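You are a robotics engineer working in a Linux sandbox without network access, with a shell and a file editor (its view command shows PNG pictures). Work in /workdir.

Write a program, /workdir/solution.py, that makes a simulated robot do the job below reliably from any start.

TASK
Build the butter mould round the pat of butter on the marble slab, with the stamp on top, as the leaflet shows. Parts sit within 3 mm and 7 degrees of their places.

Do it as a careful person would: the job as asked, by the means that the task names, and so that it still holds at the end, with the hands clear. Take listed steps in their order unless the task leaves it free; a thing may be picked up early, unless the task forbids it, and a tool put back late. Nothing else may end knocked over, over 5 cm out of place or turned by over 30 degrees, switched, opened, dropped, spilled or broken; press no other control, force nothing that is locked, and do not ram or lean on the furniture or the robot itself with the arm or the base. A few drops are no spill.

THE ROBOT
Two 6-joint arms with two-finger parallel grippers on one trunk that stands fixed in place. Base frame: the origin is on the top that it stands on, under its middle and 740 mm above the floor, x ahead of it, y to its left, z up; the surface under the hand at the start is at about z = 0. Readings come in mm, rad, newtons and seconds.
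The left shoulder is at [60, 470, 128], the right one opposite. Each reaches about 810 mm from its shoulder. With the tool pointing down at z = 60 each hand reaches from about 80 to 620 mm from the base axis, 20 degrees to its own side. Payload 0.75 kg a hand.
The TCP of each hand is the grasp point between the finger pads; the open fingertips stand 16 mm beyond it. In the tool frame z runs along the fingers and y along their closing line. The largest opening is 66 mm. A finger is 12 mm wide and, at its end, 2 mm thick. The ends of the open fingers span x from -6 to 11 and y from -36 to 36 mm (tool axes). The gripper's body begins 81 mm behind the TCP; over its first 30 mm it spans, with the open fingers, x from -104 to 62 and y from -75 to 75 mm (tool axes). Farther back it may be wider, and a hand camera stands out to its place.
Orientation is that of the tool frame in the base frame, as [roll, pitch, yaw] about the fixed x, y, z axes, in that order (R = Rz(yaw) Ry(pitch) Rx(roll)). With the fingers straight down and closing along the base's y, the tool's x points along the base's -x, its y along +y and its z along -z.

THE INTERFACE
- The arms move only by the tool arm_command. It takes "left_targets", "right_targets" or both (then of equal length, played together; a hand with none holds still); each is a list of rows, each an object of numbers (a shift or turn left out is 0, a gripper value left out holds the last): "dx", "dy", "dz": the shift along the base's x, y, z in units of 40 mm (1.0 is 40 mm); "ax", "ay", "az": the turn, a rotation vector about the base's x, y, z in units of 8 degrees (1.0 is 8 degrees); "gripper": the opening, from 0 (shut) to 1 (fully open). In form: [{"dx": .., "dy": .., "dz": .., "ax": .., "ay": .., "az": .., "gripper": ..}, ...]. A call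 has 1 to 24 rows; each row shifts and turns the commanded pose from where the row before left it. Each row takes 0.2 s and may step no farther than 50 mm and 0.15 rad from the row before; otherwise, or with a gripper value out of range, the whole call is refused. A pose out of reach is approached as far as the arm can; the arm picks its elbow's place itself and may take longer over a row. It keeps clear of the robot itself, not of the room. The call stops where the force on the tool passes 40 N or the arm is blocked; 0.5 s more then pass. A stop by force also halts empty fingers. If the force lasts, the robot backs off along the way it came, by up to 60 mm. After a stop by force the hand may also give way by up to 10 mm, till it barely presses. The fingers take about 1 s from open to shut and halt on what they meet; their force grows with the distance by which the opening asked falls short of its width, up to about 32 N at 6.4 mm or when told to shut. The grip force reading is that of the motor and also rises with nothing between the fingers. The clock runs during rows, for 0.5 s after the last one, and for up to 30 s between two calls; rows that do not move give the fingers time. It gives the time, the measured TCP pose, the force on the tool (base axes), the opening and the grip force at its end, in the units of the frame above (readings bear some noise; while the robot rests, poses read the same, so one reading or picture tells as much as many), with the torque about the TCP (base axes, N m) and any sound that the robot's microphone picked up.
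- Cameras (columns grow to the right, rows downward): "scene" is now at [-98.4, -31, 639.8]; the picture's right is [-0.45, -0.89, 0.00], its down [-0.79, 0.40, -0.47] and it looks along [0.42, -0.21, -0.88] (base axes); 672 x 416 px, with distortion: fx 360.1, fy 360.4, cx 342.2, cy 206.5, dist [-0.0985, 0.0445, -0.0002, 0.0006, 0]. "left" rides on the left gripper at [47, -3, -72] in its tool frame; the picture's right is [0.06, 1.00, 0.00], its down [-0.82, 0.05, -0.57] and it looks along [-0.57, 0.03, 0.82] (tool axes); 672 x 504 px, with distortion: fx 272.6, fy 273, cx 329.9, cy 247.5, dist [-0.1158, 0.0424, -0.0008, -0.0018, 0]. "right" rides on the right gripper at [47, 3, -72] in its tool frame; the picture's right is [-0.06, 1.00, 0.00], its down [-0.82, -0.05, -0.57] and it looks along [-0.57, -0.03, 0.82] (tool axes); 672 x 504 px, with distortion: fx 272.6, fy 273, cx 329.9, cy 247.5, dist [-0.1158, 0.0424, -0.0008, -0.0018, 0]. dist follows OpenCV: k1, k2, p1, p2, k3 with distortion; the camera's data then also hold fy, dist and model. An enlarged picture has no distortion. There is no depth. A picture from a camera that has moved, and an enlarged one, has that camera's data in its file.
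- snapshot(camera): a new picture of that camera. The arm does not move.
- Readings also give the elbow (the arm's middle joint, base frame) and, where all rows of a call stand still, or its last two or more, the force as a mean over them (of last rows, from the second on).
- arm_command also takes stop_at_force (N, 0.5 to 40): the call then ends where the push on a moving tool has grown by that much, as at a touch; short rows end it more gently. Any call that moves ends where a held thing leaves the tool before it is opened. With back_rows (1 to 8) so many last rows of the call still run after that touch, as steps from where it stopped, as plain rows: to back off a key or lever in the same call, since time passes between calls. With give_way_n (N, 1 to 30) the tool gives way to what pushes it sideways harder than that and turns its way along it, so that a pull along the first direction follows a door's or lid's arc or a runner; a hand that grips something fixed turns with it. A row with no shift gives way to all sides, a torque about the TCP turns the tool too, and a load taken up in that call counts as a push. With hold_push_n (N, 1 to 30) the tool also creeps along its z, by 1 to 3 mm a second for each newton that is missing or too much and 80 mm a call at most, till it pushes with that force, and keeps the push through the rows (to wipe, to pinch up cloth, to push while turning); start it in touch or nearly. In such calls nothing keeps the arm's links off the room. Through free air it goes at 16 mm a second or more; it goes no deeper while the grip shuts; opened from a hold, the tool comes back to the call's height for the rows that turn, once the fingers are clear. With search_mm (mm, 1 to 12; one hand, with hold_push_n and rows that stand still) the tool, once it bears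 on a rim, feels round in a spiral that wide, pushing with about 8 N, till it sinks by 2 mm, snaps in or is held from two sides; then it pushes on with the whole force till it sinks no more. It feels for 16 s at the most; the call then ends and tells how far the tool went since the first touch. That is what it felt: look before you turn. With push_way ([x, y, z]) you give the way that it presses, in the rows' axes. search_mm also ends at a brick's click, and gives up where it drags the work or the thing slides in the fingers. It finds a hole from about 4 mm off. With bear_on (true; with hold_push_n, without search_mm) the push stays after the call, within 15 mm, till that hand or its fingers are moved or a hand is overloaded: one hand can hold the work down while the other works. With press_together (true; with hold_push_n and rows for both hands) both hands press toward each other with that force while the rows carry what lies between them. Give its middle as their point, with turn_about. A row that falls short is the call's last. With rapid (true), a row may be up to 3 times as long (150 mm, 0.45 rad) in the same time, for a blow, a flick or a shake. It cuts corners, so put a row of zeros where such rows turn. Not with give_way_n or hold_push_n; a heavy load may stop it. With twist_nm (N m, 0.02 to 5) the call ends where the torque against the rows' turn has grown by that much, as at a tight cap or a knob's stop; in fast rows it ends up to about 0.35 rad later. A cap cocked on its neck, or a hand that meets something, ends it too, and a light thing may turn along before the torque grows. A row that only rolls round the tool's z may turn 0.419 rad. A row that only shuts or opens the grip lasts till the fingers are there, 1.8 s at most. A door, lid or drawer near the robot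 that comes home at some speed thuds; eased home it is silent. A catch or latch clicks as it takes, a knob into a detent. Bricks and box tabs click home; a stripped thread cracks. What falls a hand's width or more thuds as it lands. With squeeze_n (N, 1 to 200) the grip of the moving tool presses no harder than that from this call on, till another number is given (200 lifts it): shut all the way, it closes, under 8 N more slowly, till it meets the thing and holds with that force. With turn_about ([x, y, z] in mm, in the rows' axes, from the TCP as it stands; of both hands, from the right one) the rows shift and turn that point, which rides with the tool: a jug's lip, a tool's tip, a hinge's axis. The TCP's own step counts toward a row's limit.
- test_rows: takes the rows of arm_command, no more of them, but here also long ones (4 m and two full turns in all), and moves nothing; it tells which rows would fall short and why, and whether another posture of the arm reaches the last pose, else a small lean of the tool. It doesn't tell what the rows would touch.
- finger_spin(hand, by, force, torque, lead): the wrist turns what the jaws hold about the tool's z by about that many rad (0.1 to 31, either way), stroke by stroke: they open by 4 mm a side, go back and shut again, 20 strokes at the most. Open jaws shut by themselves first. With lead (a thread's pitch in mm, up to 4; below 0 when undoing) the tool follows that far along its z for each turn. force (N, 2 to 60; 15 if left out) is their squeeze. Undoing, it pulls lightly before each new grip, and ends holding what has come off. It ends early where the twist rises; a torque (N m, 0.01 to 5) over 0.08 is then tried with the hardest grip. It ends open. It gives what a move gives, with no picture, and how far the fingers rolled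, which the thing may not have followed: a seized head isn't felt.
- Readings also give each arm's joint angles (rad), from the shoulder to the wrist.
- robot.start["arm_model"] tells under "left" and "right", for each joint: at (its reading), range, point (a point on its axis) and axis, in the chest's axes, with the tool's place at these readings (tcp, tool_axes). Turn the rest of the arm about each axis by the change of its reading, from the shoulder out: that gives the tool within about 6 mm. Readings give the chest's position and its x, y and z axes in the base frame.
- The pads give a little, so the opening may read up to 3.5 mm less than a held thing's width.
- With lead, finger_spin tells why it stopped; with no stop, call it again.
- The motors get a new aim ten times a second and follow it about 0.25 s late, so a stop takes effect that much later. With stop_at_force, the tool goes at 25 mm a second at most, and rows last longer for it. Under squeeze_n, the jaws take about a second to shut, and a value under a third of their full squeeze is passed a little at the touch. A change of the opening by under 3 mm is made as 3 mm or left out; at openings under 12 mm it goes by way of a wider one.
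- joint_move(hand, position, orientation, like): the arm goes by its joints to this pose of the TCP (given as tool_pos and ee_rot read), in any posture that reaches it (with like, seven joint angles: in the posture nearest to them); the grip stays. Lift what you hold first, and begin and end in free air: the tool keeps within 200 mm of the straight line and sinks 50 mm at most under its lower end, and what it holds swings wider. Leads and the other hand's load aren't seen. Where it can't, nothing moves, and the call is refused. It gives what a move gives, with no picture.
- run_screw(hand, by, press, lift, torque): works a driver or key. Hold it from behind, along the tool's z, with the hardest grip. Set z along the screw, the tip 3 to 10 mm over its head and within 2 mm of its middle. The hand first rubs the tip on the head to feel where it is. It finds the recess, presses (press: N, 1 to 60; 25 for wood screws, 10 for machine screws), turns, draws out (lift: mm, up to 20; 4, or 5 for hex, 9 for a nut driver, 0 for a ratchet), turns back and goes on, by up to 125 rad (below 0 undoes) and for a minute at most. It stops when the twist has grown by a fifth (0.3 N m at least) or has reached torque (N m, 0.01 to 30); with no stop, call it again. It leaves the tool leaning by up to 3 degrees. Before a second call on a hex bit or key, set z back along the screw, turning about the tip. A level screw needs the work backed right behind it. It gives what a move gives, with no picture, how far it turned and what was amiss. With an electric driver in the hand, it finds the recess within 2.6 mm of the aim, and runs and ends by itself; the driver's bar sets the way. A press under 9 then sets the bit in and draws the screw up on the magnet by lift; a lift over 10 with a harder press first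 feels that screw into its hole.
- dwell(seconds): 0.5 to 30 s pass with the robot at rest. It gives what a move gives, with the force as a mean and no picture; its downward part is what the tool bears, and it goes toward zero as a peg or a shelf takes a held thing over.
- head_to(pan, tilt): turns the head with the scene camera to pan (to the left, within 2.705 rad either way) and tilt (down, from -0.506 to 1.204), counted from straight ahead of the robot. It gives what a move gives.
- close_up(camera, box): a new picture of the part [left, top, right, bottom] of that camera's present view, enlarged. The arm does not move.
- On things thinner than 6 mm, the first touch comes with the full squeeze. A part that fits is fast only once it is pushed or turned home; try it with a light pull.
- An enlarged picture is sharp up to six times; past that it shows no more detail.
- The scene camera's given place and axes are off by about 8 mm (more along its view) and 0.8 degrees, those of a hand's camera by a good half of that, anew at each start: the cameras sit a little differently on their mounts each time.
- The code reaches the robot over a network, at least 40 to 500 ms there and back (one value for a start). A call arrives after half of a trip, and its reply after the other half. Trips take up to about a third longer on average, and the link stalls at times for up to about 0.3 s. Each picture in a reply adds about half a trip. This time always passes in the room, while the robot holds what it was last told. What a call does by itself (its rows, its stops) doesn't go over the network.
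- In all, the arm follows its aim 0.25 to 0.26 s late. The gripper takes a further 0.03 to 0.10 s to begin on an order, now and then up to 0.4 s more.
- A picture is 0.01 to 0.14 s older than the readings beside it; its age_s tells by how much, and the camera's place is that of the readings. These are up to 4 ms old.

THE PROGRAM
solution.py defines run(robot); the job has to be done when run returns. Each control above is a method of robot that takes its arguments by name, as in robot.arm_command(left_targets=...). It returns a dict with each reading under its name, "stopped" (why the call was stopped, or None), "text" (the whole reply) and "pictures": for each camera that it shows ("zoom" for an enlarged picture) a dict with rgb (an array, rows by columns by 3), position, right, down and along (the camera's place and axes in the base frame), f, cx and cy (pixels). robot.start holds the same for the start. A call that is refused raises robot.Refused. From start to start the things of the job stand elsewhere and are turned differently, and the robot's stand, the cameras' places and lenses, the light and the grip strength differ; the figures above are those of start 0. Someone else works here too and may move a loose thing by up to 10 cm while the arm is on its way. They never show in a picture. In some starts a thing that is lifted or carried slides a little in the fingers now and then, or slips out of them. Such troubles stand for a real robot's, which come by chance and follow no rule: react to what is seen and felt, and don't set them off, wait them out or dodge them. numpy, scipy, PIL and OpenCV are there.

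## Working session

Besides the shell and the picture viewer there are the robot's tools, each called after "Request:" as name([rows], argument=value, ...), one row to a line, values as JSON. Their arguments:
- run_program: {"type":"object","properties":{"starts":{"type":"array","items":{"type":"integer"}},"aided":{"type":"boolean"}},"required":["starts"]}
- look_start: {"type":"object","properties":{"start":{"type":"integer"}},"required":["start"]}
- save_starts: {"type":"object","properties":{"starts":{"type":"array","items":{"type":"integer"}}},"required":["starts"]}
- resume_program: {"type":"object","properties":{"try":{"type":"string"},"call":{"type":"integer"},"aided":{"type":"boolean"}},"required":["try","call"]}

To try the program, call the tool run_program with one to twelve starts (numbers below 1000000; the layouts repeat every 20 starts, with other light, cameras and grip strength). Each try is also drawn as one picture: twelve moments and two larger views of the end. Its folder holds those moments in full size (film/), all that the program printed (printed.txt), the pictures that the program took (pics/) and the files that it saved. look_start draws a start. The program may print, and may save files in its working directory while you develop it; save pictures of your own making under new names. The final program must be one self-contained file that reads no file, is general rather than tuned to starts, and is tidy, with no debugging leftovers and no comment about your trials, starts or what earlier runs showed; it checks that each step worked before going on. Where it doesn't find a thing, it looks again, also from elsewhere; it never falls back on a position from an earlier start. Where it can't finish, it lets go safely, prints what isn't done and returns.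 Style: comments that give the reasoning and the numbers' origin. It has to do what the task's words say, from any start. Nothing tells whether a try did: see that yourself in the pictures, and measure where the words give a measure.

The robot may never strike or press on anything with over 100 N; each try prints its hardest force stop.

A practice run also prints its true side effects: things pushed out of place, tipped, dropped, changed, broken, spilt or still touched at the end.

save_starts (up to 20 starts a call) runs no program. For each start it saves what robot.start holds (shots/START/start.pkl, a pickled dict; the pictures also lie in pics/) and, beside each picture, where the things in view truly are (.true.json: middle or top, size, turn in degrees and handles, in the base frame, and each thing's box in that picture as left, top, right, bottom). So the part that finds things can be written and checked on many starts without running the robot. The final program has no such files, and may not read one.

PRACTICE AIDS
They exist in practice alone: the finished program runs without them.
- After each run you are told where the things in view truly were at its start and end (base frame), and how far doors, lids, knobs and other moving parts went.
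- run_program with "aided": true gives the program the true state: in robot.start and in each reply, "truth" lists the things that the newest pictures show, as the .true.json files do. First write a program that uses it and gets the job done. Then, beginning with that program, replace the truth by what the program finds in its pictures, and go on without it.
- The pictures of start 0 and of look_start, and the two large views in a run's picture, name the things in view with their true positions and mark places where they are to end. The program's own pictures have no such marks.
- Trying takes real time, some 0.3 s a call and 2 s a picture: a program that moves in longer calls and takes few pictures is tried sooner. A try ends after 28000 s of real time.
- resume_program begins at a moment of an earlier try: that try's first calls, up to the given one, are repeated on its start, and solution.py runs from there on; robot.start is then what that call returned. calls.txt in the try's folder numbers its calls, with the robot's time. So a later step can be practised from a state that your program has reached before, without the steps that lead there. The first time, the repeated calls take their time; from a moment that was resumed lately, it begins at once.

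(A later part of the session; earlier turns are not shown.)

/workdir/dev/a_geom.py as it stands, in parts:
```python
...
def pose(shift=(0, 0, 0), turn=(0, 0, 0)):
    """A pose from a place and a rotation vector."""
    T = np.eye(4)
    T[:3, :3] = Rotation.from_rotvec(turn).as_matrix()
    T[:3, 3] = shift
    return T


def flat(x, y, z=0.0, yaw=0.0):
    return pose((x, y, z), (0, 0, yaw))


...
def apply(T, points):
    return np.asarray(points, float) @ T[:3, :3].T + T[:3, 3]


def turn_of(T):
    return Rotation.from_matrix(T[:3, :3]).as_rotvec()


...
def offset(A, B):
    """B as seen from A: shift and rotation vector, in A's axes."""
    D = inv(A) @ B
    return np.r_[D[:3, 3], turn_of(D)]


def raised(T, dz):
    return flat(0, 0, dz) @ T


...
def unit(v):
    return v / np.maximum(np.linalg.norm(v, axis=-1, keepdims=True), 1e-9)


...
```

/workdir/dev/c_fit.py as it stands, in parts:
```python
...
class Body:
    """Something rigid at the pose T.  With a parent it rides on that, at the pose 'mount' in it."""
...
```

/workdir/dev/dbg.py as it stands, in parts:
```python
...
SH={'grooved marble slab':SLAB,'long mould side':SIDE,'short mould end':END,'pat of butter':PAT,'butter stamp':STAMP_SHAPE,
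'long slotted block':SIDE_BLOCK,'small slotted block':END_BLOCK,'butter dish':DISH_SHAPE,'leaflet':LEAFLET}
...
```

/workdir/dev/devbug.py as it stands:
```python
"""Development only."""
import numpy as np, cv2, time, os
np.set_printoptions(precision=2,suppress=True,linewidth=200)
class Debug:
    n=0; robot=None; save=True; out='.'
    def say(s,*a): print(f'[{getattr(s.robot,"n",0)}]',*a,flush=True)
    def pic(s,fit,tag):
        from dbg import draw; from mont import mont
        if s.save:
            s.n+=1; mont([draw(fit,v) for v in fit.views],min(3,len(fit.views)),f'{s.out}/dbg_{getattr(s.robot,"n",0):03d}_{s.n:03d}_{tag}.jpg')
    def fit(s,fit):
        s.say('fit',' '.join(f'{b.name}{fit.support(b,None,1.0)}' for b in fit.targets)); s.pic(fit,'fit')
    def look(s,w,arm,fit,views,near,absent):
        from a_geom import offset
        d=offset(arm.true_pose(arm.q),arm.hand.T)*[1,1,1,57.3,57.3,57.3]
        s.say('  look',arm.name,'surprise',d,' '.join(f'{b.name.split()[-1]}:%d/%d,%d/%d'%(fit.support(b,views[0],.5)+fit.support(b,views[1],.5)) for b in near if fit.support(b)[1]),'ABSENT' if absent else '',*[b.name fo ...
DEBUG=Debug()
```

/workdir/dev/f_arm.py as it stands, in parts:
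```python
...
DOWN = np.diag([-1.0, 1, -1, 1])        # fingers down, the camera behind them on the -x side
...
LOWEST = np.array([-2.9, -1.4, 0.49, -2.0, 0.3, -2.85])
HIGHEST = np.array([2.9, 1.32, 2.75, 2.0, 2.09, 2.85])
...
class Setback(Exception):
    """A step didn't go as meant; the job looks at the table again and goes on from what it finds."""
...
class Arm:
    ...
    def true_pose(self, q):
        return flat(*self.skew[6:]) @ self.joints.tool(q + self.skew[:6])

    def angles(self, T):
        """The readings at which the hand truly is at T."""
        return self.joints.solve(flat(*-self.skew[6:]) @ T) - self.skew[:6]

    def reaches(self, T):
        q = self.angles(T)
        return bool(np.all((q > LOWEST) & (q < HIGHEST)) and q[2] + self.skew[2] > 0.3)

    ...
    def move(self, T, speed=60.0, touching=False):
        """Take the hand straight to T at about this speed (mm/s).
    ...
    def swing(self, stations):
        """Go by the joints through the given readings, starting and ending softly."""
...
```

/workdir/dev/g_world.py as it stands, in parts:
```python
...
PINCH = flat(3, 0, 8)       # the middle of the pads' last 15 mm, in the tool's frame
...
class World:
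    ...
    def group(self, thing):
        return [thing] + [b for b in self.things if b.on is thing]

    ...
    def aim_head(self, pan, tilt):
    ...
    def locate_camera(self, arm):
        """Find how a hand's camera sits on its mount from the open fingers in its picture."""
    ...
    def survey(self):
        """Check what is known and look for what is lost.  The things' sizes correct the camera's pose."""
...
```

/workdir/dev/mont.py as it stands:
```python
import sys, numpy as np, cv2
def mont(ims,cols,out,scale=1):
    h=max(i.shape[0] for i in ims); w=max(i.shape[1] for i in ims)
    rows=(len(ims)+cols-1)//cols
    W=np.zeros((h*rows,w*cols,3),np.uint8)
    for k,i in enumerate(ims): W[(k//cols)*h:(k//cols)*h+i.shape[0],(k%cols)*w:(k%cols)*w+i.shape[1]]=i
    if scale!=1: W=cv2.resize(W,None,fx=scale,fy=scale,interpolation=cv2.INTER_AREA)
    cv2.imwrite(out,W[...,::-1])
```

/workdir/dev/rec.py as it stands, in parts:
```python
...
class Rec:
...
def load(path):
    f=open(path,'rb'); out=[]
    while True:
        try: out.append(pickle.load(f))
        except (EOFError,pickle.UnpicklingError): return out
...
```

```bash
cd /workdir; cat > dev/h_plan.py <<'E'
from g_world import *
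# ======================================================================
# Planning: grips, clearances and ways
# ======================================================================


def gap(a, b, enough=40.0):
    """About how far apart two bodies are (never overrated by much); at most 'enough'."""
    for one, other in ((a, b), (b, a)):
        T = inv(other.place) @ one.place
        if np.linalg.norm(apply(T, one.shape.middle) - other.shape.middle) > a.shape.radius + b.shape.radius + enough:
            break
        points = apply(T, one.shape.wire)
        corners = other.shape.corners
        points = points[np.all((points > corners.min(0) - enough) & (points < corners.max(0) + enough), 1)]
        if len(points):
            heights = points @ other.shape.planes[:, :3].T + other.shape.planes[:, 3]
            enough = min(enough, np.maximum.reduceat(heights, other.shape.firsts, axis=1).min())
    return enough


def clearance(movers, obstacles):
    """The least gap between these bodies and the obstacles or the table."""
    least = min(apply(m.place, m.shape.corners)[:, 2].min() for m in movers)
    for mover, obstacle in itertools.product(movers, obstacles):
        least = gap(mover, obstacle, min(least, 40.0))
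    return least


def hand_at(T, opening):
    """The palm and the two fingers of a hand at T."""
    return [Body("palm", PALM, T)] + [Body("finger", FINGERS[s], T @ flat(0, s * opening / 2)) for s in (-1, 1)]


class Hold:
    """A way to hold a kind of thing: pinched at a point, across a width, from any of several sides.

    'closing' gives the frames (in the thing's) whose y is the closing line and whose z is the way that
    the fingers point when they are not tilted.
    """

    def __init__(self, point, closing, width, opening, squeeze=200):
        self.frames = [pose(point) @ R for R in closing]
        self.width, self.opening, self.squeeze = width, opening, squeeze

    def grips(self, tilts):
        """The tool's poses in the thing's frame, with their tilts about the closing line."""
        return [(F @ pose(turn=(0, tilt, 0)) @ inv(PINCH), tilt) for F in self.frames for tilt in tilts]


def from_above(*degrees):
    return [flat(0, 0, 0, d * DEG) @ DOWN for d in degrees]


# The fingertips stand 7.6 mm beyond the pinch.  On a long side they stay 2 mm above the pat's top, on
# an end 8 mm.  Soft food dents from about 7 N, and the pat weighs little over 1 N.
HOLDS = {SIDE: Hold((0, 0, 55.6), from_above(0, 180), 11, 30),
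         END: Hold((0, 0, 52), from_above(90, 270), 8, 28),
         PAT: Hold((0, 0, 19), from_above(0, 180), 45, 66, squeeze=4),
         STAMP_SHAPE: Hold((0, 0, 44), from_above(*range(0, 360, 30)), 27, 52)}
TILTS = np.arange(-48, 49, 6) * DEG
ABOVE = 40.0        # how far a thing is lifted straight out of its place, or comes straight down into it


class Plan:
    def __init__(self, arm, thing, hold, grip, goal, cost):
        self.arm, self.thing, self.hold, self.grip, self.goal, self.cost = arm, thing, hold, grip, goal, cost


def strain(arm, T):
    """How awkward a pose is for the arm: near a joint's limit, or far out; infinite if out of reach."""
    q = arm.angles(T)
    room = np.minimum(q - LOWEST, HIGHEST - q)
    return np.inf if room.min() < 0 else float(np.sum(np.exp(-room / 0.2)))


def plan_move(world, thing, goals, hold=None, start=None, lift=ABOVE, drop=ABOVE):
    """The easiest way for either arm to take the thing from 'start' to one of the goals; None if there is none."""
    hold, start = hold or HOLDS[thing.shape], thing.T if start is None else start
    options = []
    for arm, (grip, tilt) in itertools.product(world.arms, hold.grips(TILTS)):
        taking = (tilt / (25 * DEG)) ** 2 + strain(arm, start @ grip)
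        if np.isfinite(taking) and arm.reaches(raised(start @ grip, lift)):
            for goal in goals:
                cost = taking + 2 * strain(arm, goal @ grip)
                if np.isfinite(cost) and arm.reaches(raised(goal @ grip, drop)):
                    options.append(Plan(arm, thing, hold, grip, goal, cost))
    others = [b for b in world.known + world.fixtures if b is not thing]
    best = None
    for plan in sorted(options, key=lambda p: p.cost):
        if best is not None and plan.cost > best.cost:
            break
        for T, opening in ((start, hold.opening), (plan.goal, hold.width + 10)):
            palm, *fingers = hand_at(T @ plan.grip, opening)
            room = min(clearance([palm], others + [Body("part", thing.shape, T)]) - 8, 4 * clearance(fingers, others) - 2)
            plan.cost += np.inf if room < 0 else 2 * np.exp(-room / 6)
        if np.isfinite(plan.cost) and (best is None or plan.cost < best.cost):
            best = plan
    return best


def route(world, arm, T, opening):
    """Joint readings by which the hand, with its load, gets to T well clear of everything."""
    other = next(a for a in world.arms if a is not arm)
    obstacles = [b for b in world.known + world.fixtures if b is not arm.load] + other.bodies

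    def room(q):
        hand = arm.true_pose(q)
        movers = hand_at(hand, opening)
        if arm.load is not None:
            movers.append(Body("load", arm.load.shape, hand @ inv(arm.hand.T) @ arm.load.T))
        return clearance(movers, obstacles)

    def detour(q, rise, pull):
        hand = arm.true_pose(q)
        inward = unit(arm.joints.shoulder[:2] - hand[:2, 3])
        return np.clip(arm.angles(flat(*pull * inward, rise) @ hand), LOWEST, HIGHEST)

    start, end = arm.q, arm.angles(T)
    ends = [(arm.true_pose(q), room(q)) for q in (start, end)]
    best = (-np.inf, None)
    for rise, pull, lead in itertools.product((0, 30, 60, 100), (0, 40, 100), (0.12, 0)):
        stations = [detour(start + s * (end - start), rise, pull) for s in (lead, 1 - lead)] + [end]
        spare = np.inf
        for a, b in zip([start] + stations, stations):
            for q in np.linspace(a, b, int(np.abs(b - a) @ (25, 25, 20, 10, 10, 5)) + 2)[1:]:
                # On the way the hand may be 2 cm off; near either end it is known as well as it is there.
                need = min([28] + [0.8 * r + 0.1 * np.linalg.norm(offset(E, arm.true_pose(q)) * (1, 1, 1, 100, 100, 100))
                                   for E, r in ends])
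                spare = min(spare, room(q) - need)
            if spare < best[0]:
                break
        best = max(best, (spare, stations), key=lambda b: b[0])
        if spare > 0:
            break
    DEBUG.say("route", rise, pull, lead, round(best[0], 1), [round(r) for _, r in ends])
    if best[0] < -12:
        raise Setback(f"no clear way for the {arm.name} arm")
    return best[1]
E
cat > /tmp/t5.py <<'E'
import sys; sys.path.insert(0,'/workdir/dev')
from h_plan import *
import pickle,json,time
from dbg import SH
class R: pass
def world(s):
    r=R(); r.start=pickle.load(open(f'/workdir/shots/{s}/start.pkl','rb')); w=World(r)
    tr={}
    for c in('scene','left','right'):
        j=json.load(open(f'/workdir/shots/{s}/pics/000_{c}.true.json'))
        for t in (j if isinstance(j,list) else j['things']): tr[(t['name'],round(t['centre'][0]))]=t
    for t in tr.values():
        if t['name'] not in SH: continue
        b=next(b for b in w.things+[w.leaflet] if b.shape is SH[t['name']] and b in w.lost)
        b.T=flat(*t['centre'][:2],t['foot_top_z'][0],t['yaw']*DEG); w.lost.discard(b)
    return w
if __name__=='__main__':
  for s in range(20):
    w=world(s); S=w.slab.T; t0=time.time(); out=[]
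    def do(b,goals,**k):
        p=plan_move(w,b,goals,**k)
        if p is None: out.append('NONE'); return
        z=(b.T@p.grip)[2,2]; out.append(f'{p.arm.name[0]}{np.arccos(-z)/DEG:3.0f}/{p.cost:4.1f}'); return p
    p=do(w.pat,[S@flat(0,0,24,y) for y in(0,np.pi)]); w.pat.T=S@flat(0,0,24)
    G=[S@flat(0,-30.5,14),S@flat(0,30.5,14,np.pi)]
    out.append('|')
    for b in w.sides:
        for g in G: do(b,[g])
    for b,g in zip(w.sides,G): b.T=g
    out.append('|')
    for b in w.ends:
        for x in(-45,45): do(b,[S@flat(x,0,24,y) for y in(0,np.pi)],drop=70)
    for b,x in zip(w.ends,(-45,45)): b.T=S@flat(x,0,24)
    out.append('|')
    do(w.stamp,[S@flat(0,0,60,y) for y in(0,np.pi)])
    print(s,*out,len(w.lost),round(time.time()-t0,1))
E
python /tmp/t5.py
```

```text
0 l 18/ 1.4 | r  0/ 0.8 r  0/ 0.9 r  0/ 0.8 r  0/ 0.8 | l 12/ 1.0 NONE l 12/ 1.0 r 24/ 2.1 | r  0/ 0.1 0 0.3
1 l 18/ 1.4 | r  0/ 0.9 r  0/ 1.0 r  0/ 0.8 r  0/ 0.9 | l  6/ 1.0 NONE r  0/ 0.6 r  0/ 0.5 | r  0/ 0.1 0 0.3
2 l 12/ 0.9 | r  0/ 1.2 r  0/ 0.9 r  0/ 1.2 r  0/ 0.9 | l 18/ 1.5 l  6/ 0.5 r 18/ 1.1 l  6/ 0.5 | r  6/ 0.3 0 0.3
3 l  0/ 0.3 | r  0/ 1.0 r  0/ 1.3 r  0/ 1.2 r  0/ 1.4 | l  0/ 0.2 l  6/ 0.6 l  0/ 0.2 l  6/ 0.6 | r  6/ 0.4 0 0.3
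4 l 12/ 0.8 | r  0/ 0.8 r  0/ 0.9 r  0/ 0.8 r  0/ 0.9 | l  6/ 0.4 l 18/ 1.5 l  6/ 0.4 l 18/ 1.4 | r  0/ 0.2 0 0.3
5 l  0/ 0.2 | r  6/ 1.5 r 12/ 3.1 r  6/ 1.5 r  6/ 2.6 | l  0/ 0.1 l  0/ 0.2 l  0/ 0.1 l  0/ 0.2 | r 12/ 0.7 0 0.3
6 l  0/ 0.4 | r  0/ 0.9 r  0/ 1.6 r  0/ 0.9 r  0/ 1.4 | l  0/ 0.2 l  6/ 1.0 l  6/ 0.9 l  6/ 1.7 | r  6/ 0.5 0 0.5
7 l 24/ 2.8 | r  0/ 1.2 r  0/ 1.3 r  0/ 1.2 r  0/ 1.3 | l 18/ 1.1 l 24/ 1.8 l 18/ 1.1 r 12/ 1.1 | r  6/ 0.4 0 0.2
8 l 30/ 2.7 | r  6/ 1.6 r  0/ 1.0 r  6/ 1.6 r  0/ 1.0 | NONE l 30/ 2.6 NONE l 30/ 2.5 | r  6/ 0.5 0 0.2
9 l 18/ 1.4 | r  0/ 0.9 r  0/ 1.4 r  0/ 0.9 r  0/ 1.4 | l 12/ 0.8 l 36/ 3.2 l 12/ 0.8 l 36/ 3.1 | r  6/ 0.5 0 0.3
10 l 48/ 6.5 | r  0/ 1.5 r  0/ 1.2 r  0/ 1.3 r  0/ 1.2 | r  6/ 0.8 l 18/ 1.2 r  0/ 0.4 l 18/ 1.2 | r  6/ 0.4 0 0.2
11 l  6/ 0.5 | r  0/ 0.9 r  0/ 1.1 r  0/ 0.8 r  0/ 1.1 | l  6/ 0.3 l 12/ 0.8 l  6/ 0.3 l 12/ 0.8 | r  6/ 0.3 0 0.3
12 l  0/ 0.3 | r  0/ 1.6 r  0/ 1.0 r  0/ 1.5 r  0/ 1.0 | l  6/ 0.7 l  0/ 0.2 l  6/ 0.7 l  0/ 0.2 | r  6/ 0.5 0 0.2
13 l  0/ 0.4 | r  0/ 1.0 r  0/ 1.1 r  0/ 1.0 r  0/ 1.1 | l  0/ 0.2 l 12/ 0.8 l  0/ 0.2 l 12/ 0.8 | r  6/ 0.3 0 0.2
14 l 12/ 0.7 | r  0/ 1.0 r  0/ 0.8 r  0/ 1.0 r  0/ 0.8 | NONE l  0/ 0.4 r 30/ 2.7 l  0/ 0.4 | r  0/ 0.3 0 0.3
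15 l 12/ 1.0 | r  0/ 0.8 r  0/ 0.9 r  0/ 0.8 r  0/ 0.9 | l  6/ 0.7 NONE l  6/ 0.7 NONE | rnan/ 0.2 0 0.2
16 l  6/ 0.4 | r 12/ 2.4 r 18/ 3.3 r 12/ 2.5 r 18/ 3.4 | l  0/ 0.2 l  6/ 0.6 l  0/ 0.2 l  6/ 0.6 | l 12/ 0.8 0 0.2
17 l 12/ 0.8 | r  0/ 0.8 r  0/ 0.9 r  0/ 0.8 r  0/ 0.9 | l  0/ 0.5 NONE l  0/ 0.5 NONE | r  0/ 0.3 0 0.3
18 l  0/ 0.2 | r  0/ 1.3 l 24/ 3.8 r  0/ 1.3 r 24/ 4.5 | l  0/ 0.2 l  0/ 0.4 l  0/ 0.2 l  0/ 0.3 | l  0/ 0.2 2 0.2
19 l  0/ 0.2 | r  0/ 1.4 r  0/ 1.7 r  0/ 1.4 r  0/ 1.5 | l  0/ 0.2 l  0/ 0.4 l  0/ 0.2 l  0/ 0.3 | r 12/ 0.6 0 0.2/tmp/t5.py:23: RuntimeWarning: invalid value encountered in arccos
  z=(b.T@p.grip)[2,2]; out.append(f'{p.arm.name[0]}{np.arccos(-z)/DEG:3.0f}/{p.cost:4.1f}'); return p
```

```bash
cd /workdir; cat > dev/i_job.py <<'E'
from h_plan import *
# ======================================================================
# The job
# ======================================================================
# The places in the slab's frame.  Its top is at 24; the grooves are 10 deep, the pat is 36 high.
PAT_PLACES = [flat(0, 0, 24), flat(0, 0, 24) @ FLIP]
SIDE_PLACES = [flat(0, -30.5, 14), FLIP @ flat(0, -30.5, 14)]
END_PLACES = [flat(45, 0, 24), flat(-45, 0, 24)]
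STAMP_PLACES = [flat(0, 0, 60), flat(0, 0, 60) @ FLIP]


def askew(shift, degrees=(0, 0, 0), pivot=(0, 0, 0)):
    """A pose near a thing's place: turned about one of its points, then shifted."""
    return pose(np.add(shift, pivot), np.multiply(degrees, DEG)) @ pose(np.negative(pivot))


def within_reach(arm, T):
    """T, drawn toward the shoulder as far as is needed."""
    inward = unit(arm.joints.shoulder[:2] - T[:2, 3])
    poses = [flat(*pull * inward) @ T for pull in range(0, 100, 5)]
    return next((P for P in poses if arm.angles(P)[2] > LOWEST[2]), poses[-1])


class Job:
    def __init__(self, robot):
        self.world = World(robot)

    # ---------------------------------------------------------------- moving
    def travel(self, arm, T):
        arm.swing(route(self.world, arm, within_reach(arm, T), arm.width))

    def park(self, arm):
        """Take a hand out to its own side, where it hides nothing from the head."""
        side = np.sign(arm.joints.shoulder[1])
        T = flat(290, 400 * side, 230, -0.3 * side) @ DOWN
        if np.linalg.norm(arm.hand.T[:3, 3] - T[:3, 3]) > 40:
            self.travel(arm, T)

    def steer(self, arm, body, aim, focus, close, tries=5, speed=40):
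        """Move and look until the body (the hand or its load) is within 'close' of aim(): mm, and degrees."""
        for _ in range(tries):
            arm.move(aim() @ inv(body.T) @ arm.hand.T, speed)
            self.world.look(arm, focus)
            miss = offset(aim(), body.T) / (1, 1, 1, DEG, DEG, DEG)
            DEBUG.say("steer", miss, arm.force)
            if np.all(np.abs(miss) < close):
                return True
        return False

    def pick(self, plan):
        world, arm, thing, hold = self.world, plan.arm, plan.thing, plan.hold
        for other in world.arms:
            if other is not arm:
                self.park(other)
        arm.grip(hold.opening)
        self.travel(arm, raised(thing.T @ plan.grip, 70))
        world.look(arm, [thing])
        self.steer(arm, arm.hand, lambda: raised(thing.T @ plan.grip, 32), [thing], (4, 2.5, 6, 2, 3, 2), 3)
        self.steer(arm, arm.hand, lambda: thing.T @ plan.grip, [thing], (1.5, 1, 1.5, 0.8, 2, 0.8), 4)
        arm.grip(0, hold.squeeze)
        DEBUG.say("gripped", arm.width, DEBUG.robot.last[arm.name + "_grip_force"])
        if not hold.width - 4.5 < arm.width < hold.width + 2:
            raise Setback(f"the fingers did not close on the {thing.name}")
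        for rider in world.group(thing)[1:]:
            rider.on = None
        arm.load, thing.on, thing.leeway = thing, arm.hand, HELD
        world.look(arm, [thing])
        arm.move(raised(arm.hand.T, ABOVE), 40)
        world.look(arm, [thing])
        DEBUG.say("in hand", offset(plan.grip, inv(thing.T) @ arm.hand.T) / (1, 1, 1, DEG, DEG, DEG))

    def let_go(self, arm, opening, base, leeway):
        thing, arm.load = arm.load, None
        thing.on, thing.leeway = base, LET_GO
        arm.grip(opening)
        self.world.look(arm, [thing])
        arm.move(within_reach(arm, raised(arm.hand.T, 45)), 40)
        self.world.look(arm, [thing])
        thing.leeway = leeway

    def bring(self, plan, place, height):
        """Carry the load over its place, and give the function that tells where that is now."""
        arm, slab = plan.arm, self.world.slab
        self.travel(arm, raised(slab.T @ place @ inv(arm.load.T) @ arm.hand.T, height))
        self.world.look(arm, [arm.load, slab])

    def report(self, what, thing, place):
        DEBUG.say(what, offset(self.world.slab.T @ place, thing.T) / (1, 1, 1, DEG, DEG, DEG), [a.force for a in self.world.arms if a.load is thing], [a.width for a in self.world.arms if a.load is thing])

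    # ---------------------------------------------------------------- the steps
    def put_pat(self, plan, place):
        arm, pat, slab = plan.arm, plan.thing, self.world.slab
        self.bring(plan, place, 45)
        self.steer(arm, pat, lambda: raised(slab.T @ place, 12), [pat, slab], (2, 2, 4, 2, 2, 2), 2)
        self.steer(arm, pat, lambda: raised(slab.T @ place, 2), [pat, slab], (0.8, 0.6, 1.5, 1.5, 1.5, 0.7), 6)
        self.steer(arm, pat, lambda: slab.T @ place, [pat, slab], 9, 1, 10)
        self.let_go(arm, 60, slab, IN_SLOT)
        self.report("PAT", pat, place)

    def push(self, arm, T, speed=10):
        arm.move(T @ inv(arm.load.T) @ arm.hand.T, speed, touching=True)

    def put_side(self, plan, place):
        arm, side, slab = plan.arm, plan.thing, self.world.slab
        look = lambda what: (self.world.look(arm, [side, slab]), self.report(what, side, place))
        corner, tilt = (-64, 5.5, 0), (-3, -3, 0)
        at = lambda shift, tilt=tilt: slab.T @ place @ askew(shift, tilt, corner)
        self.bring(plan, place @ flat(0, -5), 70)
        self.steer(arm, side, lambda: at((2.5, -4, 52)), [side, slab], (3, 2, 4, 2, 2, 1), 2)
        self.steer(arm, side, lambda: at((2.5, -2, 13)), [side, slab], (1.2, 0.8, 1.5, 1, 1, 0.4), 5)
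        self.push(arm, at((2.5, -2, 8))); look("down")
        self.push(arm, at((2.5, 2, 6))); look("across")
        self.push(arm, at((-2.5, 1.5, 5))); look("along")
        self.push(arm, at((-2, 1, 4), (-2, 0, 0))); look("level")
        self.push(arm, at((-1, 0, -1), (0, 0, 0))); look("home")
        self.let_go(arm, 20, slab, IN_SLOT)
        self.report("SIDE", side, place)

    def step(self, things, places, put, drop=ABOVE):
        world = self.world
        options = [plan_move(world, t, [world.slab.T @ p for p in places], drop=drop) for t in things]
        plan = min((p for p in options if p), key=lambda p: p.cost)
        place = inv(world.slab.T) @ plan.goal
        DEBUG.say("PLAN", plan.thing.name, plan.arm.name, round(plan.cost, 1), turn_of(plan.grip))
        self.pick(plan)
        put(plan, place)
        return plan.thing, place

    def prepare(self):
        world = self.world
        for a, s in zip(world.arms, (1, -1)):
            a.swing([a.angles(flat(290, s * 400, 230, -s * 0.3) @ DOWN)])
            world.locate_camera(a)
        world.aim_head(0, 1.08)
        world.survey()
E
python - <<'E'
p='/workdir/dev/devbug.py'; s=open(p).read()
s=s.replace("def say(s,*a): print(f'[{getattr(s.robot,\"n\",0)}]',*a,flush=True)","""f=None
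    def say(s,*a):
        s.f=s.f or open(s.out+'/log.txt','w')
        print(f'[{getattr(s.robot,"n",0)}]',*a,file=s.f,flush=True)""")
open(p,'w').write(s)
E
cat > solution.py <<'E'
import sys; sys.path.insert(0,'/workdir/dev')
from i_job import *
from rec import Rec
import time
def run(robot):
    t0=time.time()
    robot=DEBUG.robot=Rec(robot); j=Job(robot); w=j.world
    j.prepare()
    try:
        j.step([w.pat],PAT_PLACES,j.put_pat)
        s,p=j.step(w.sides,SIDE_PLACES,j.put_side,drop=55)
    except Setback as e: print('SETBACK',e)
    print(time.time()-t0)
E
```

```text
(no output)
```

Request:
run_program(starts=[3], aided=true)

```text
start 3: the program ran to its end; ended at 164 s after 130 calls; force stops 0; side effects: none; picture: runs/009_start3/film.png
truly, at the start (base frame, mm): grooved marble slab middle [219.0, 13.0, 12.0], turned -84.0 degrees; long mould side middle [354.0, -116.0, 39.0], turned -59.0 degrees; short mould end middle [177.0, 226.0, 41.0], turned -79.0 degrees; long mould side middle [402.0, -87.0, 39.0], turned -59.0 degrees; short mould end middle [187.0, 173.0, 41.0], turned -79.0 degrees; pat of butter middle [373.0, 209.0, 22.0], turned -105.0 degrees; butter stamp middle [155.0, -205.0, 28.0], turned 103.0 degrees; long slotted block middle [378.0, -101.0, 10.0], turned -59.0 degrees; butter dish middle [373.0, 209.0, 6.0], turned -109.0 degrees; leaflet middle [585.0, -35.0, 133.0], turned -98.0 degrees; small slotted block middle [182.0, 200.0, 10.0], turned -79.0 degrees
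truly, at the end (base frame, mm): grooved marble slab middle [219.0, 13.0, 12.0], turned -84.0 degrees; long mould side middle [189.0, 10.0, 45.0], turned -84.0 degrees; short mould end middle [177.0, 226.0, 41.0], turned -79.0 degrees; long mould side middle [401.0, -87.0, 39.0], turned -59.0 degrees; short mould end middle [187.0, 173.0, 41.0], turned -79.0 degrees; pat of butter middle [220.0, 13.0, 42.0], turned -84.0 degrees; butter stamp middle [155.0, -205.0, 28.0], turned 103.0 degrees; small slotted block middle [182.0, 200.0, 10.0], turned -79.0 degrees; long slotted block middle [377.0, -102.0, 10.0], turned -59.0 degrees; butter dish middle [373.0, 209.0, 6.0], turned -109.0 degrees; leaflet middle [585.0, -35.0, 133.0], turned -98.0 degrees
186.13689017295837
```

```bash
cd /workdir; cut -c1-190 runs/009_start3/log.txt | tail -n +9
```

```text
[13] PLAN pat of butter left 0.3 [ 3.14 -0.    0.  ]
[14] route 0 0 0.12 12.0 [40, 40]
[17]   look left surprise [-7.45  0.99  0.23 -0.67 -1.84  0.22] slab:70/72,0/0 block:10/20,0/0 end:8/8,0/0 butter:69/69,73/73 
[20]   look left surprise [-0.29 -0.21  0.27  0.12 -0.01 -0.16] slab:66/73,0/0 block:3/3,0/0 butter:72/77,67/68 
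[20] steer [-0.25  0.27  0.37 -0.22 -0.18  0.42] [ 0.4 -0.7  2.2]
[23]   look left surprise [ 0.5  -0.13 -0.54 -0.04  0.07 -0.01] slab:52/69,0/0 butter:87/90,39/41 
[23] steer [ 0.77  0.17 -1.07 -0.34 -0.23  0.14] [ 0.9 -1.5  1.8]
[24] gripped 43.2 3.4
[26]   look left surprise [ 0.12  0.54 -0.22 -0.03  0.02  0.08] slab:41/48,0/0 butter:75/84,31/45 
[29]   look left surprise [ 0.3   0.17 -0.41 -0.02  0.05  0.12] slab:51/57,0/0 block:5/10,0/0 butter:71/85,24/55 
[29] in hand [1.38 0.08 0.25 0.4  2.55 0.14]
[29] route 0 0 0.12 0.4 [24, 40]
[32]   look left surprise [-1.48 -0.73  0.78  0.52 -0.01 -0.07] slab:80/82,199/200 block:0/0,8/18 butter:70/84,18/20 stamp:18/18,0/0 
[35]   look left surprise [-0.12 -0.15  0.07 -0.18 -0.11  0.11] slab:73/75,168/186 block:0/0,11/19 butter:69/84,15/19 stamp:17/17,0/0 
[35] steer [-4.15 -0.65  1.79 -0.03  0.57  0.2 ] [-1.  -1.3 -0.2]
[38]   look left surprise [ 0.39 -0.27 -0.15  0.   -0.03 -0.08] slab:76/76,165/184 block:0/0,11/19 butter:72/85,13/19 stamp:18/18,0/0 
[38] steer [-1.85 -0.25 -0.3  -0.01  0.22 -0.42] [ 2.  -6.9 -2.6]
[41]   look left surprise [-0.08  0.4   0.61  0.05  0.01 -0.1 ] slab:79/79,153/157 block:0/0,10/19 butter:81/85,15/17 stamp:18/18,0/0 
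[41] steer [ 2.14 -0.4   0.29 -0.01 -0.11 -0.15] [-0.4  1.   0.4]
[44]   look left surprise [ 0.19 -0.3  -0.4  -0.08 -0.02  0.12] slab:84/84,153/157 block:0/0,11/19 butter:76/85,14/19 stamp:18/18,0/0 
[44] steer [ 2.55 -0.35 -1.19  0.12 -0.66  0.09] [-2.1  4.  -0.5]
[47]   look left surprise [-0.45  0.18 -0.24 -0.06 -0.03  0.04] slab:76/77,159/161 block:0/0,11/19 butter:71/85,14/17 stamp:16/16,0/0 
[47] steer [-2.9  -0.68  3.62 -0.01  0.93  0.22] [ 1.7 -5.4 -2.3]
[50]   look left surprise [ 0.32 -0.04  0.29  0.03  0.04 -0.05] slab:80/80,154/158 block:0/0,11/19 butter:81/85,15/17 stamp:18/18,0/0 
[50] steer [ 1.38  0.1   0.19  0.15 -0.03  0.1 ] [-0.7 -0.2 -0.4]
[53]   look left surprise [-0.37 -0.21 -0.01 -0.03  0.04  0.01] slab:79/79,152/156 block:0/0,11/19 butter:74/84,16/19 stamp:18/18,0/0 
[53] steer [ 1.95 -0.01 -1.64  0.17 -0.19  0.07] [-2.4  5.6 -1. ]
[56]   look left surprise [ 0.    0.25 -0.15  0.06  0.01 -0.02] slab:77/77,154/158 block:0/0,11/19 butter:74/84,16/20 stamp:18/18,0/0 
[56] steer [-0.06 -0.55 -0.94  0.09  0.13  0.15] [-2.   6.6 -2.2]
[59]   look left surprise [ 0.2  -0.27  0.15 -0.01 -0.02  0.01] slab:77/78,154/158 block:0/0,11/19 butter:74/84,14/18 stamp:18/18,0/0 
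[59] steer [-0.31 -0.61  0.19  0.1   0.06  0.1 ] [-2.5  6.7 -0.2]
[62]   look left surprise [-0.12 -0.14 -0.05 -0.06 -0.01 -0.  ] slab:82/82,200/205 block:12/12,0/0 butter:98/98,26/27 stamp:28/28,0/0 
[65]   look left surprise [-0.08  0.15 -0.46 -0.08 -0.06 -0.03] slab:109/109,232/265 block:14/14,0/0 side:0/0,1/1 butter:73/73,59/59 stamp:26/26,0/0 
[65] PAT [ 0.   -0.58  0.32  0.29  0.04  0.27] [] []
[65] PLAN long side right 1.2 [ 3.14 -0.    0.  ]
[65] route 0 0 0.12 7.0 [22, 40]
[67] route 0 0 0.12 12.0 [40, 40]
[70]   look right surprise [ 1.84  1.88  3.32  1.07  1.11 -1.72] slab:30/30,24/24 block:29/45,57/59 side:37/37,32/32 side:47/48,72/72 butter:17/18,0/0 stamp:40/42,0/0 
[73]   look right surprise [ 0.11 -0.09  0.01  0.    0.05  0.08] slab:27/27,24/24 block:31/49,54/56 side:36/36,25/25 side:53/55,58/58 butter:17/17,0/0 stamp:29/29,0/0 
[73] steer [-2.53  0.72  0.18  0.05  0.13 -0.23] [ 0.9 -0.2  1.5]
[76]   look right surprise [ 0.46 -0.14 -0.16  0.02  0.01 -0.01] slab:27/28,24/24 block:35/53,49/50 side:29/29,18/18 side:58/59,42/42 butter:19/19,0/0 stamp:14/14,0/0 
[76] steer [-1.68 -0.14  0.34  0.05  0.02 -0.1 ] [0.  0.7 1.5]
[79]   look right surprise [-0.29  0.25 -0.11  0.01 -0.    0.01] slab:27/28,24/24 block:33/52,49/50 side:27/27,19/19 side:58/60,38/38 butter:18/18,0/0 stamp:14/14,0/0 
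[79] steer [ 0.39  0.81  2.35 -0.29 -0.24 -0.2 ] [ 4.2  5.7 -0.2]
[82]   look right surprise [-0.03 -0.23 -0.2   0.11  0.08 -0.  ] slab:27/28,24/24 block:32/49,52/53 side:31/31,21/21 side:60/63,44/44 butter:17/17,0/0 stamp:16/16,0/0 
[82] steer [ 1.93  0.58 -0.64 -0.38  0.35  0.31] [-0.9 -1.2 -1.9]
[85]   look right surprise [ 0.05 -0.17  0.06 -0.01 -0.02  0.03] slab:27/28,24/24 block:33/51,49/50 side:29/29,19/19 side:59/61,43/43 butter:18/18,0/0 stamp:14/14,0/0 
[85] steer [ 0.85 -0.01  0.64 -0.05 -0.07 -0.15] [ 2.9  2.8 -0.5]
[86] gripped 9.9 33.0
[88]   look right surprise [-0.03  0.03 -0.18 -0.02 -0.01  0.01] slab:20/21,24/24 block:28/46,49/50 side:33/33,20/20 side:46/47,40/40 butter:4/4,0/0 stamp:14/14,0/0 
[91]   look right surprise [-0.69  0.22  0.2  -0.02  0.08 -0.08] slab:16/16,0/0 block:24/38,49/53 side:44/44,27/27 side:67/69,61/61 stamp:33/33,0/0 
[91] in hand [ 0.72  0.03  0.76 -0.02 -0.29 -0.17]
[91] route 30 0 0.12 3.3 [20, 23]
[94]   look right surprise [ 0.22 -0.71  3.95 -0.15  0.56 -0.1 ] slab:80/80,159/186 block:0/0,15/15 block:0/0,9/17 side:3/3,0/0 side:48/48,54/55 end:2/2,0/0 end:12/12,0/0 butter:31/31,0/0 
[97]   look right surprise [-0.26 -0.2  -1.72 -0.06 -0.17 -0.04] slab:79/80,157/187 block:0/0,17/17 block:1/1,11/19 side:52/55,62/80 end:3/3,0/0 end:13/13,0/0 butter:30/30,0/0 
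[97] steer [-0.55  1.64 -4.32  0.13  0.52 -0.08] [-2.  -7.1 -1.8]
[100]   look right surprise [0.04 0.01 0.27 0.01 0.01 0.06] slab:80/80,159/186 block:0/0,17/17 block:1/1,10/19 side:53/54,69/81 end:3/3,0/0 end:14/14,0/0 butter:29/29,20/20 
[100] steer [ 0.33  1.1   0.89 -0.14 -0.02 -0.16] [-1.4 -6.6 -1.8]
[103]   look right surprise [ 0.2  -0.44  0.02  0.01 -0.01 -0.  ] slab:85/85,135/136 block:0/0,9/9 block:2/3,10/19 side:54/63,50/50 end:8/8,0/0 end:13/14,0/0 butter:36/36,0/0 
[103] steer [0.02 1.14 1.17 0.42 0.38 0.29] [-0.8  0.6  0.6]
[106]   look right surprise [ 0.1   0.07 -0.2   0.01  0.01  0.01] slab:86/87,87/88 block:0/0,6/7 block:2/4,11/19 side:49/63,48/49 end:10/17,0/0 end:16/17,0/0 butter:37/37,0/0 
[106] steer [-0.22 -1.04 -1.93 -0.14 -0.17 -0.17] [-1.5 -6.5 -2.2]
[109]   look right surprise [-0.03  0.11 -0.2  -0.01 -0.07 -0.03] slab:86/86,102/108 block:0/0,7/7 block:2/4,11/19 side:52/64,48/49 end:11/18,0/0 end:13/14,0/0 butter:37/37,0/0 
[109] steer [-0.16 -0.09 -1.29  0.02 -0.15 -0.15] [ 0.1  1.5 -2.6]
[112]   look right surprise [-0.   -0.33  0.24 -0.06  0.03  0.04] slab:86/86,108/111 block:0/0,4/5 block:2/5,11/19 side:52/65,46/48 end:8/8,0/0 end:13/14,0/0 butter:39/39,0/0 
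[112] down [ 1.48 -0.73 12.26 -2.71 -2.85 -0.06] [array([0.4, 1.2, 0.9])] [9.9]
[115]   look right surprise [-0.2   0.19  0.15  0.02 -0.   -0.04] slab:82/82,117/117 block:0/0,4/4 block:2/4,11/19 side:56/66,48/49 end:8/8,0/0 end:13/14,0/0 butter:40/40,7/7 
[115] across [ 0.64 -0.05 11.13 -3.07 -3.21  0.1 ] [array([-2. , -1.8,  1.1])] [9.9]
[118]   look right surprise [ 0.07  0.08 -0.15  0.09  0.06 -0.09] slab:79/79,110/111 block:0/0,2/2 block:3/5,11/19 side:55/66,41/50 end:5/5,0/0 end:13/14,0/0 butter:41/41,8/8 
[118] along [-0.44 -0.4  10.45 -3.26 -3.86  0.18] [array([ -3.5, -14.7,   3.4])] [9.9]
[121]   look right surprise [ 0.91 -0.07  0.11  0.01 -0.16  0.02] slab:78/78,98/98 block:0/0,2/3 block:3/6,11/19 side:51/65,30/34 end:6/8,0/0 end:13/13,0/0 butter:35/41,4/8 
[121] level [-0.84 -0.71  4.04 -2.98 -0.46 -0.07] [array([0.8, 5.2, 0.3])] [9.9]
[124]   look right surprise [0.05 0.11 0.1  0.08 0.05 0.1 ] slab:81/91,78/79 block:4/4,10/19 side:20/38,26/30 end:3/3,0/0 end:16/17,0/0 butter:38/42,3/6 
[124] home [-1.01  0.43  1.13  0.73  0.01  0.08] [array([ 1. ,  5.7, -0.5])] [9.9]
[127]   look right surprise [-0.27 -0.09 -0.21 -0.03 -0.06  0.05] slab:82/96,104/110 block:8/12,0/0 side:22/49,40/43 end:19/19,0/0 end:24/25,0/0 butter:37/44,6/9 
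[130]   look right surprise [-1.    0.56  0.05 -0.07  0.13 -0.06] slab:83/83,172/172 block:9/12,0/0 side:18/44,41/42 end:17/17,0/0 end:22/23,0/0 butter:34/35,13/13 
[130] SIDE [-0.98  0.21  0.44 -0.03 -0.02  0.05] [] []
```

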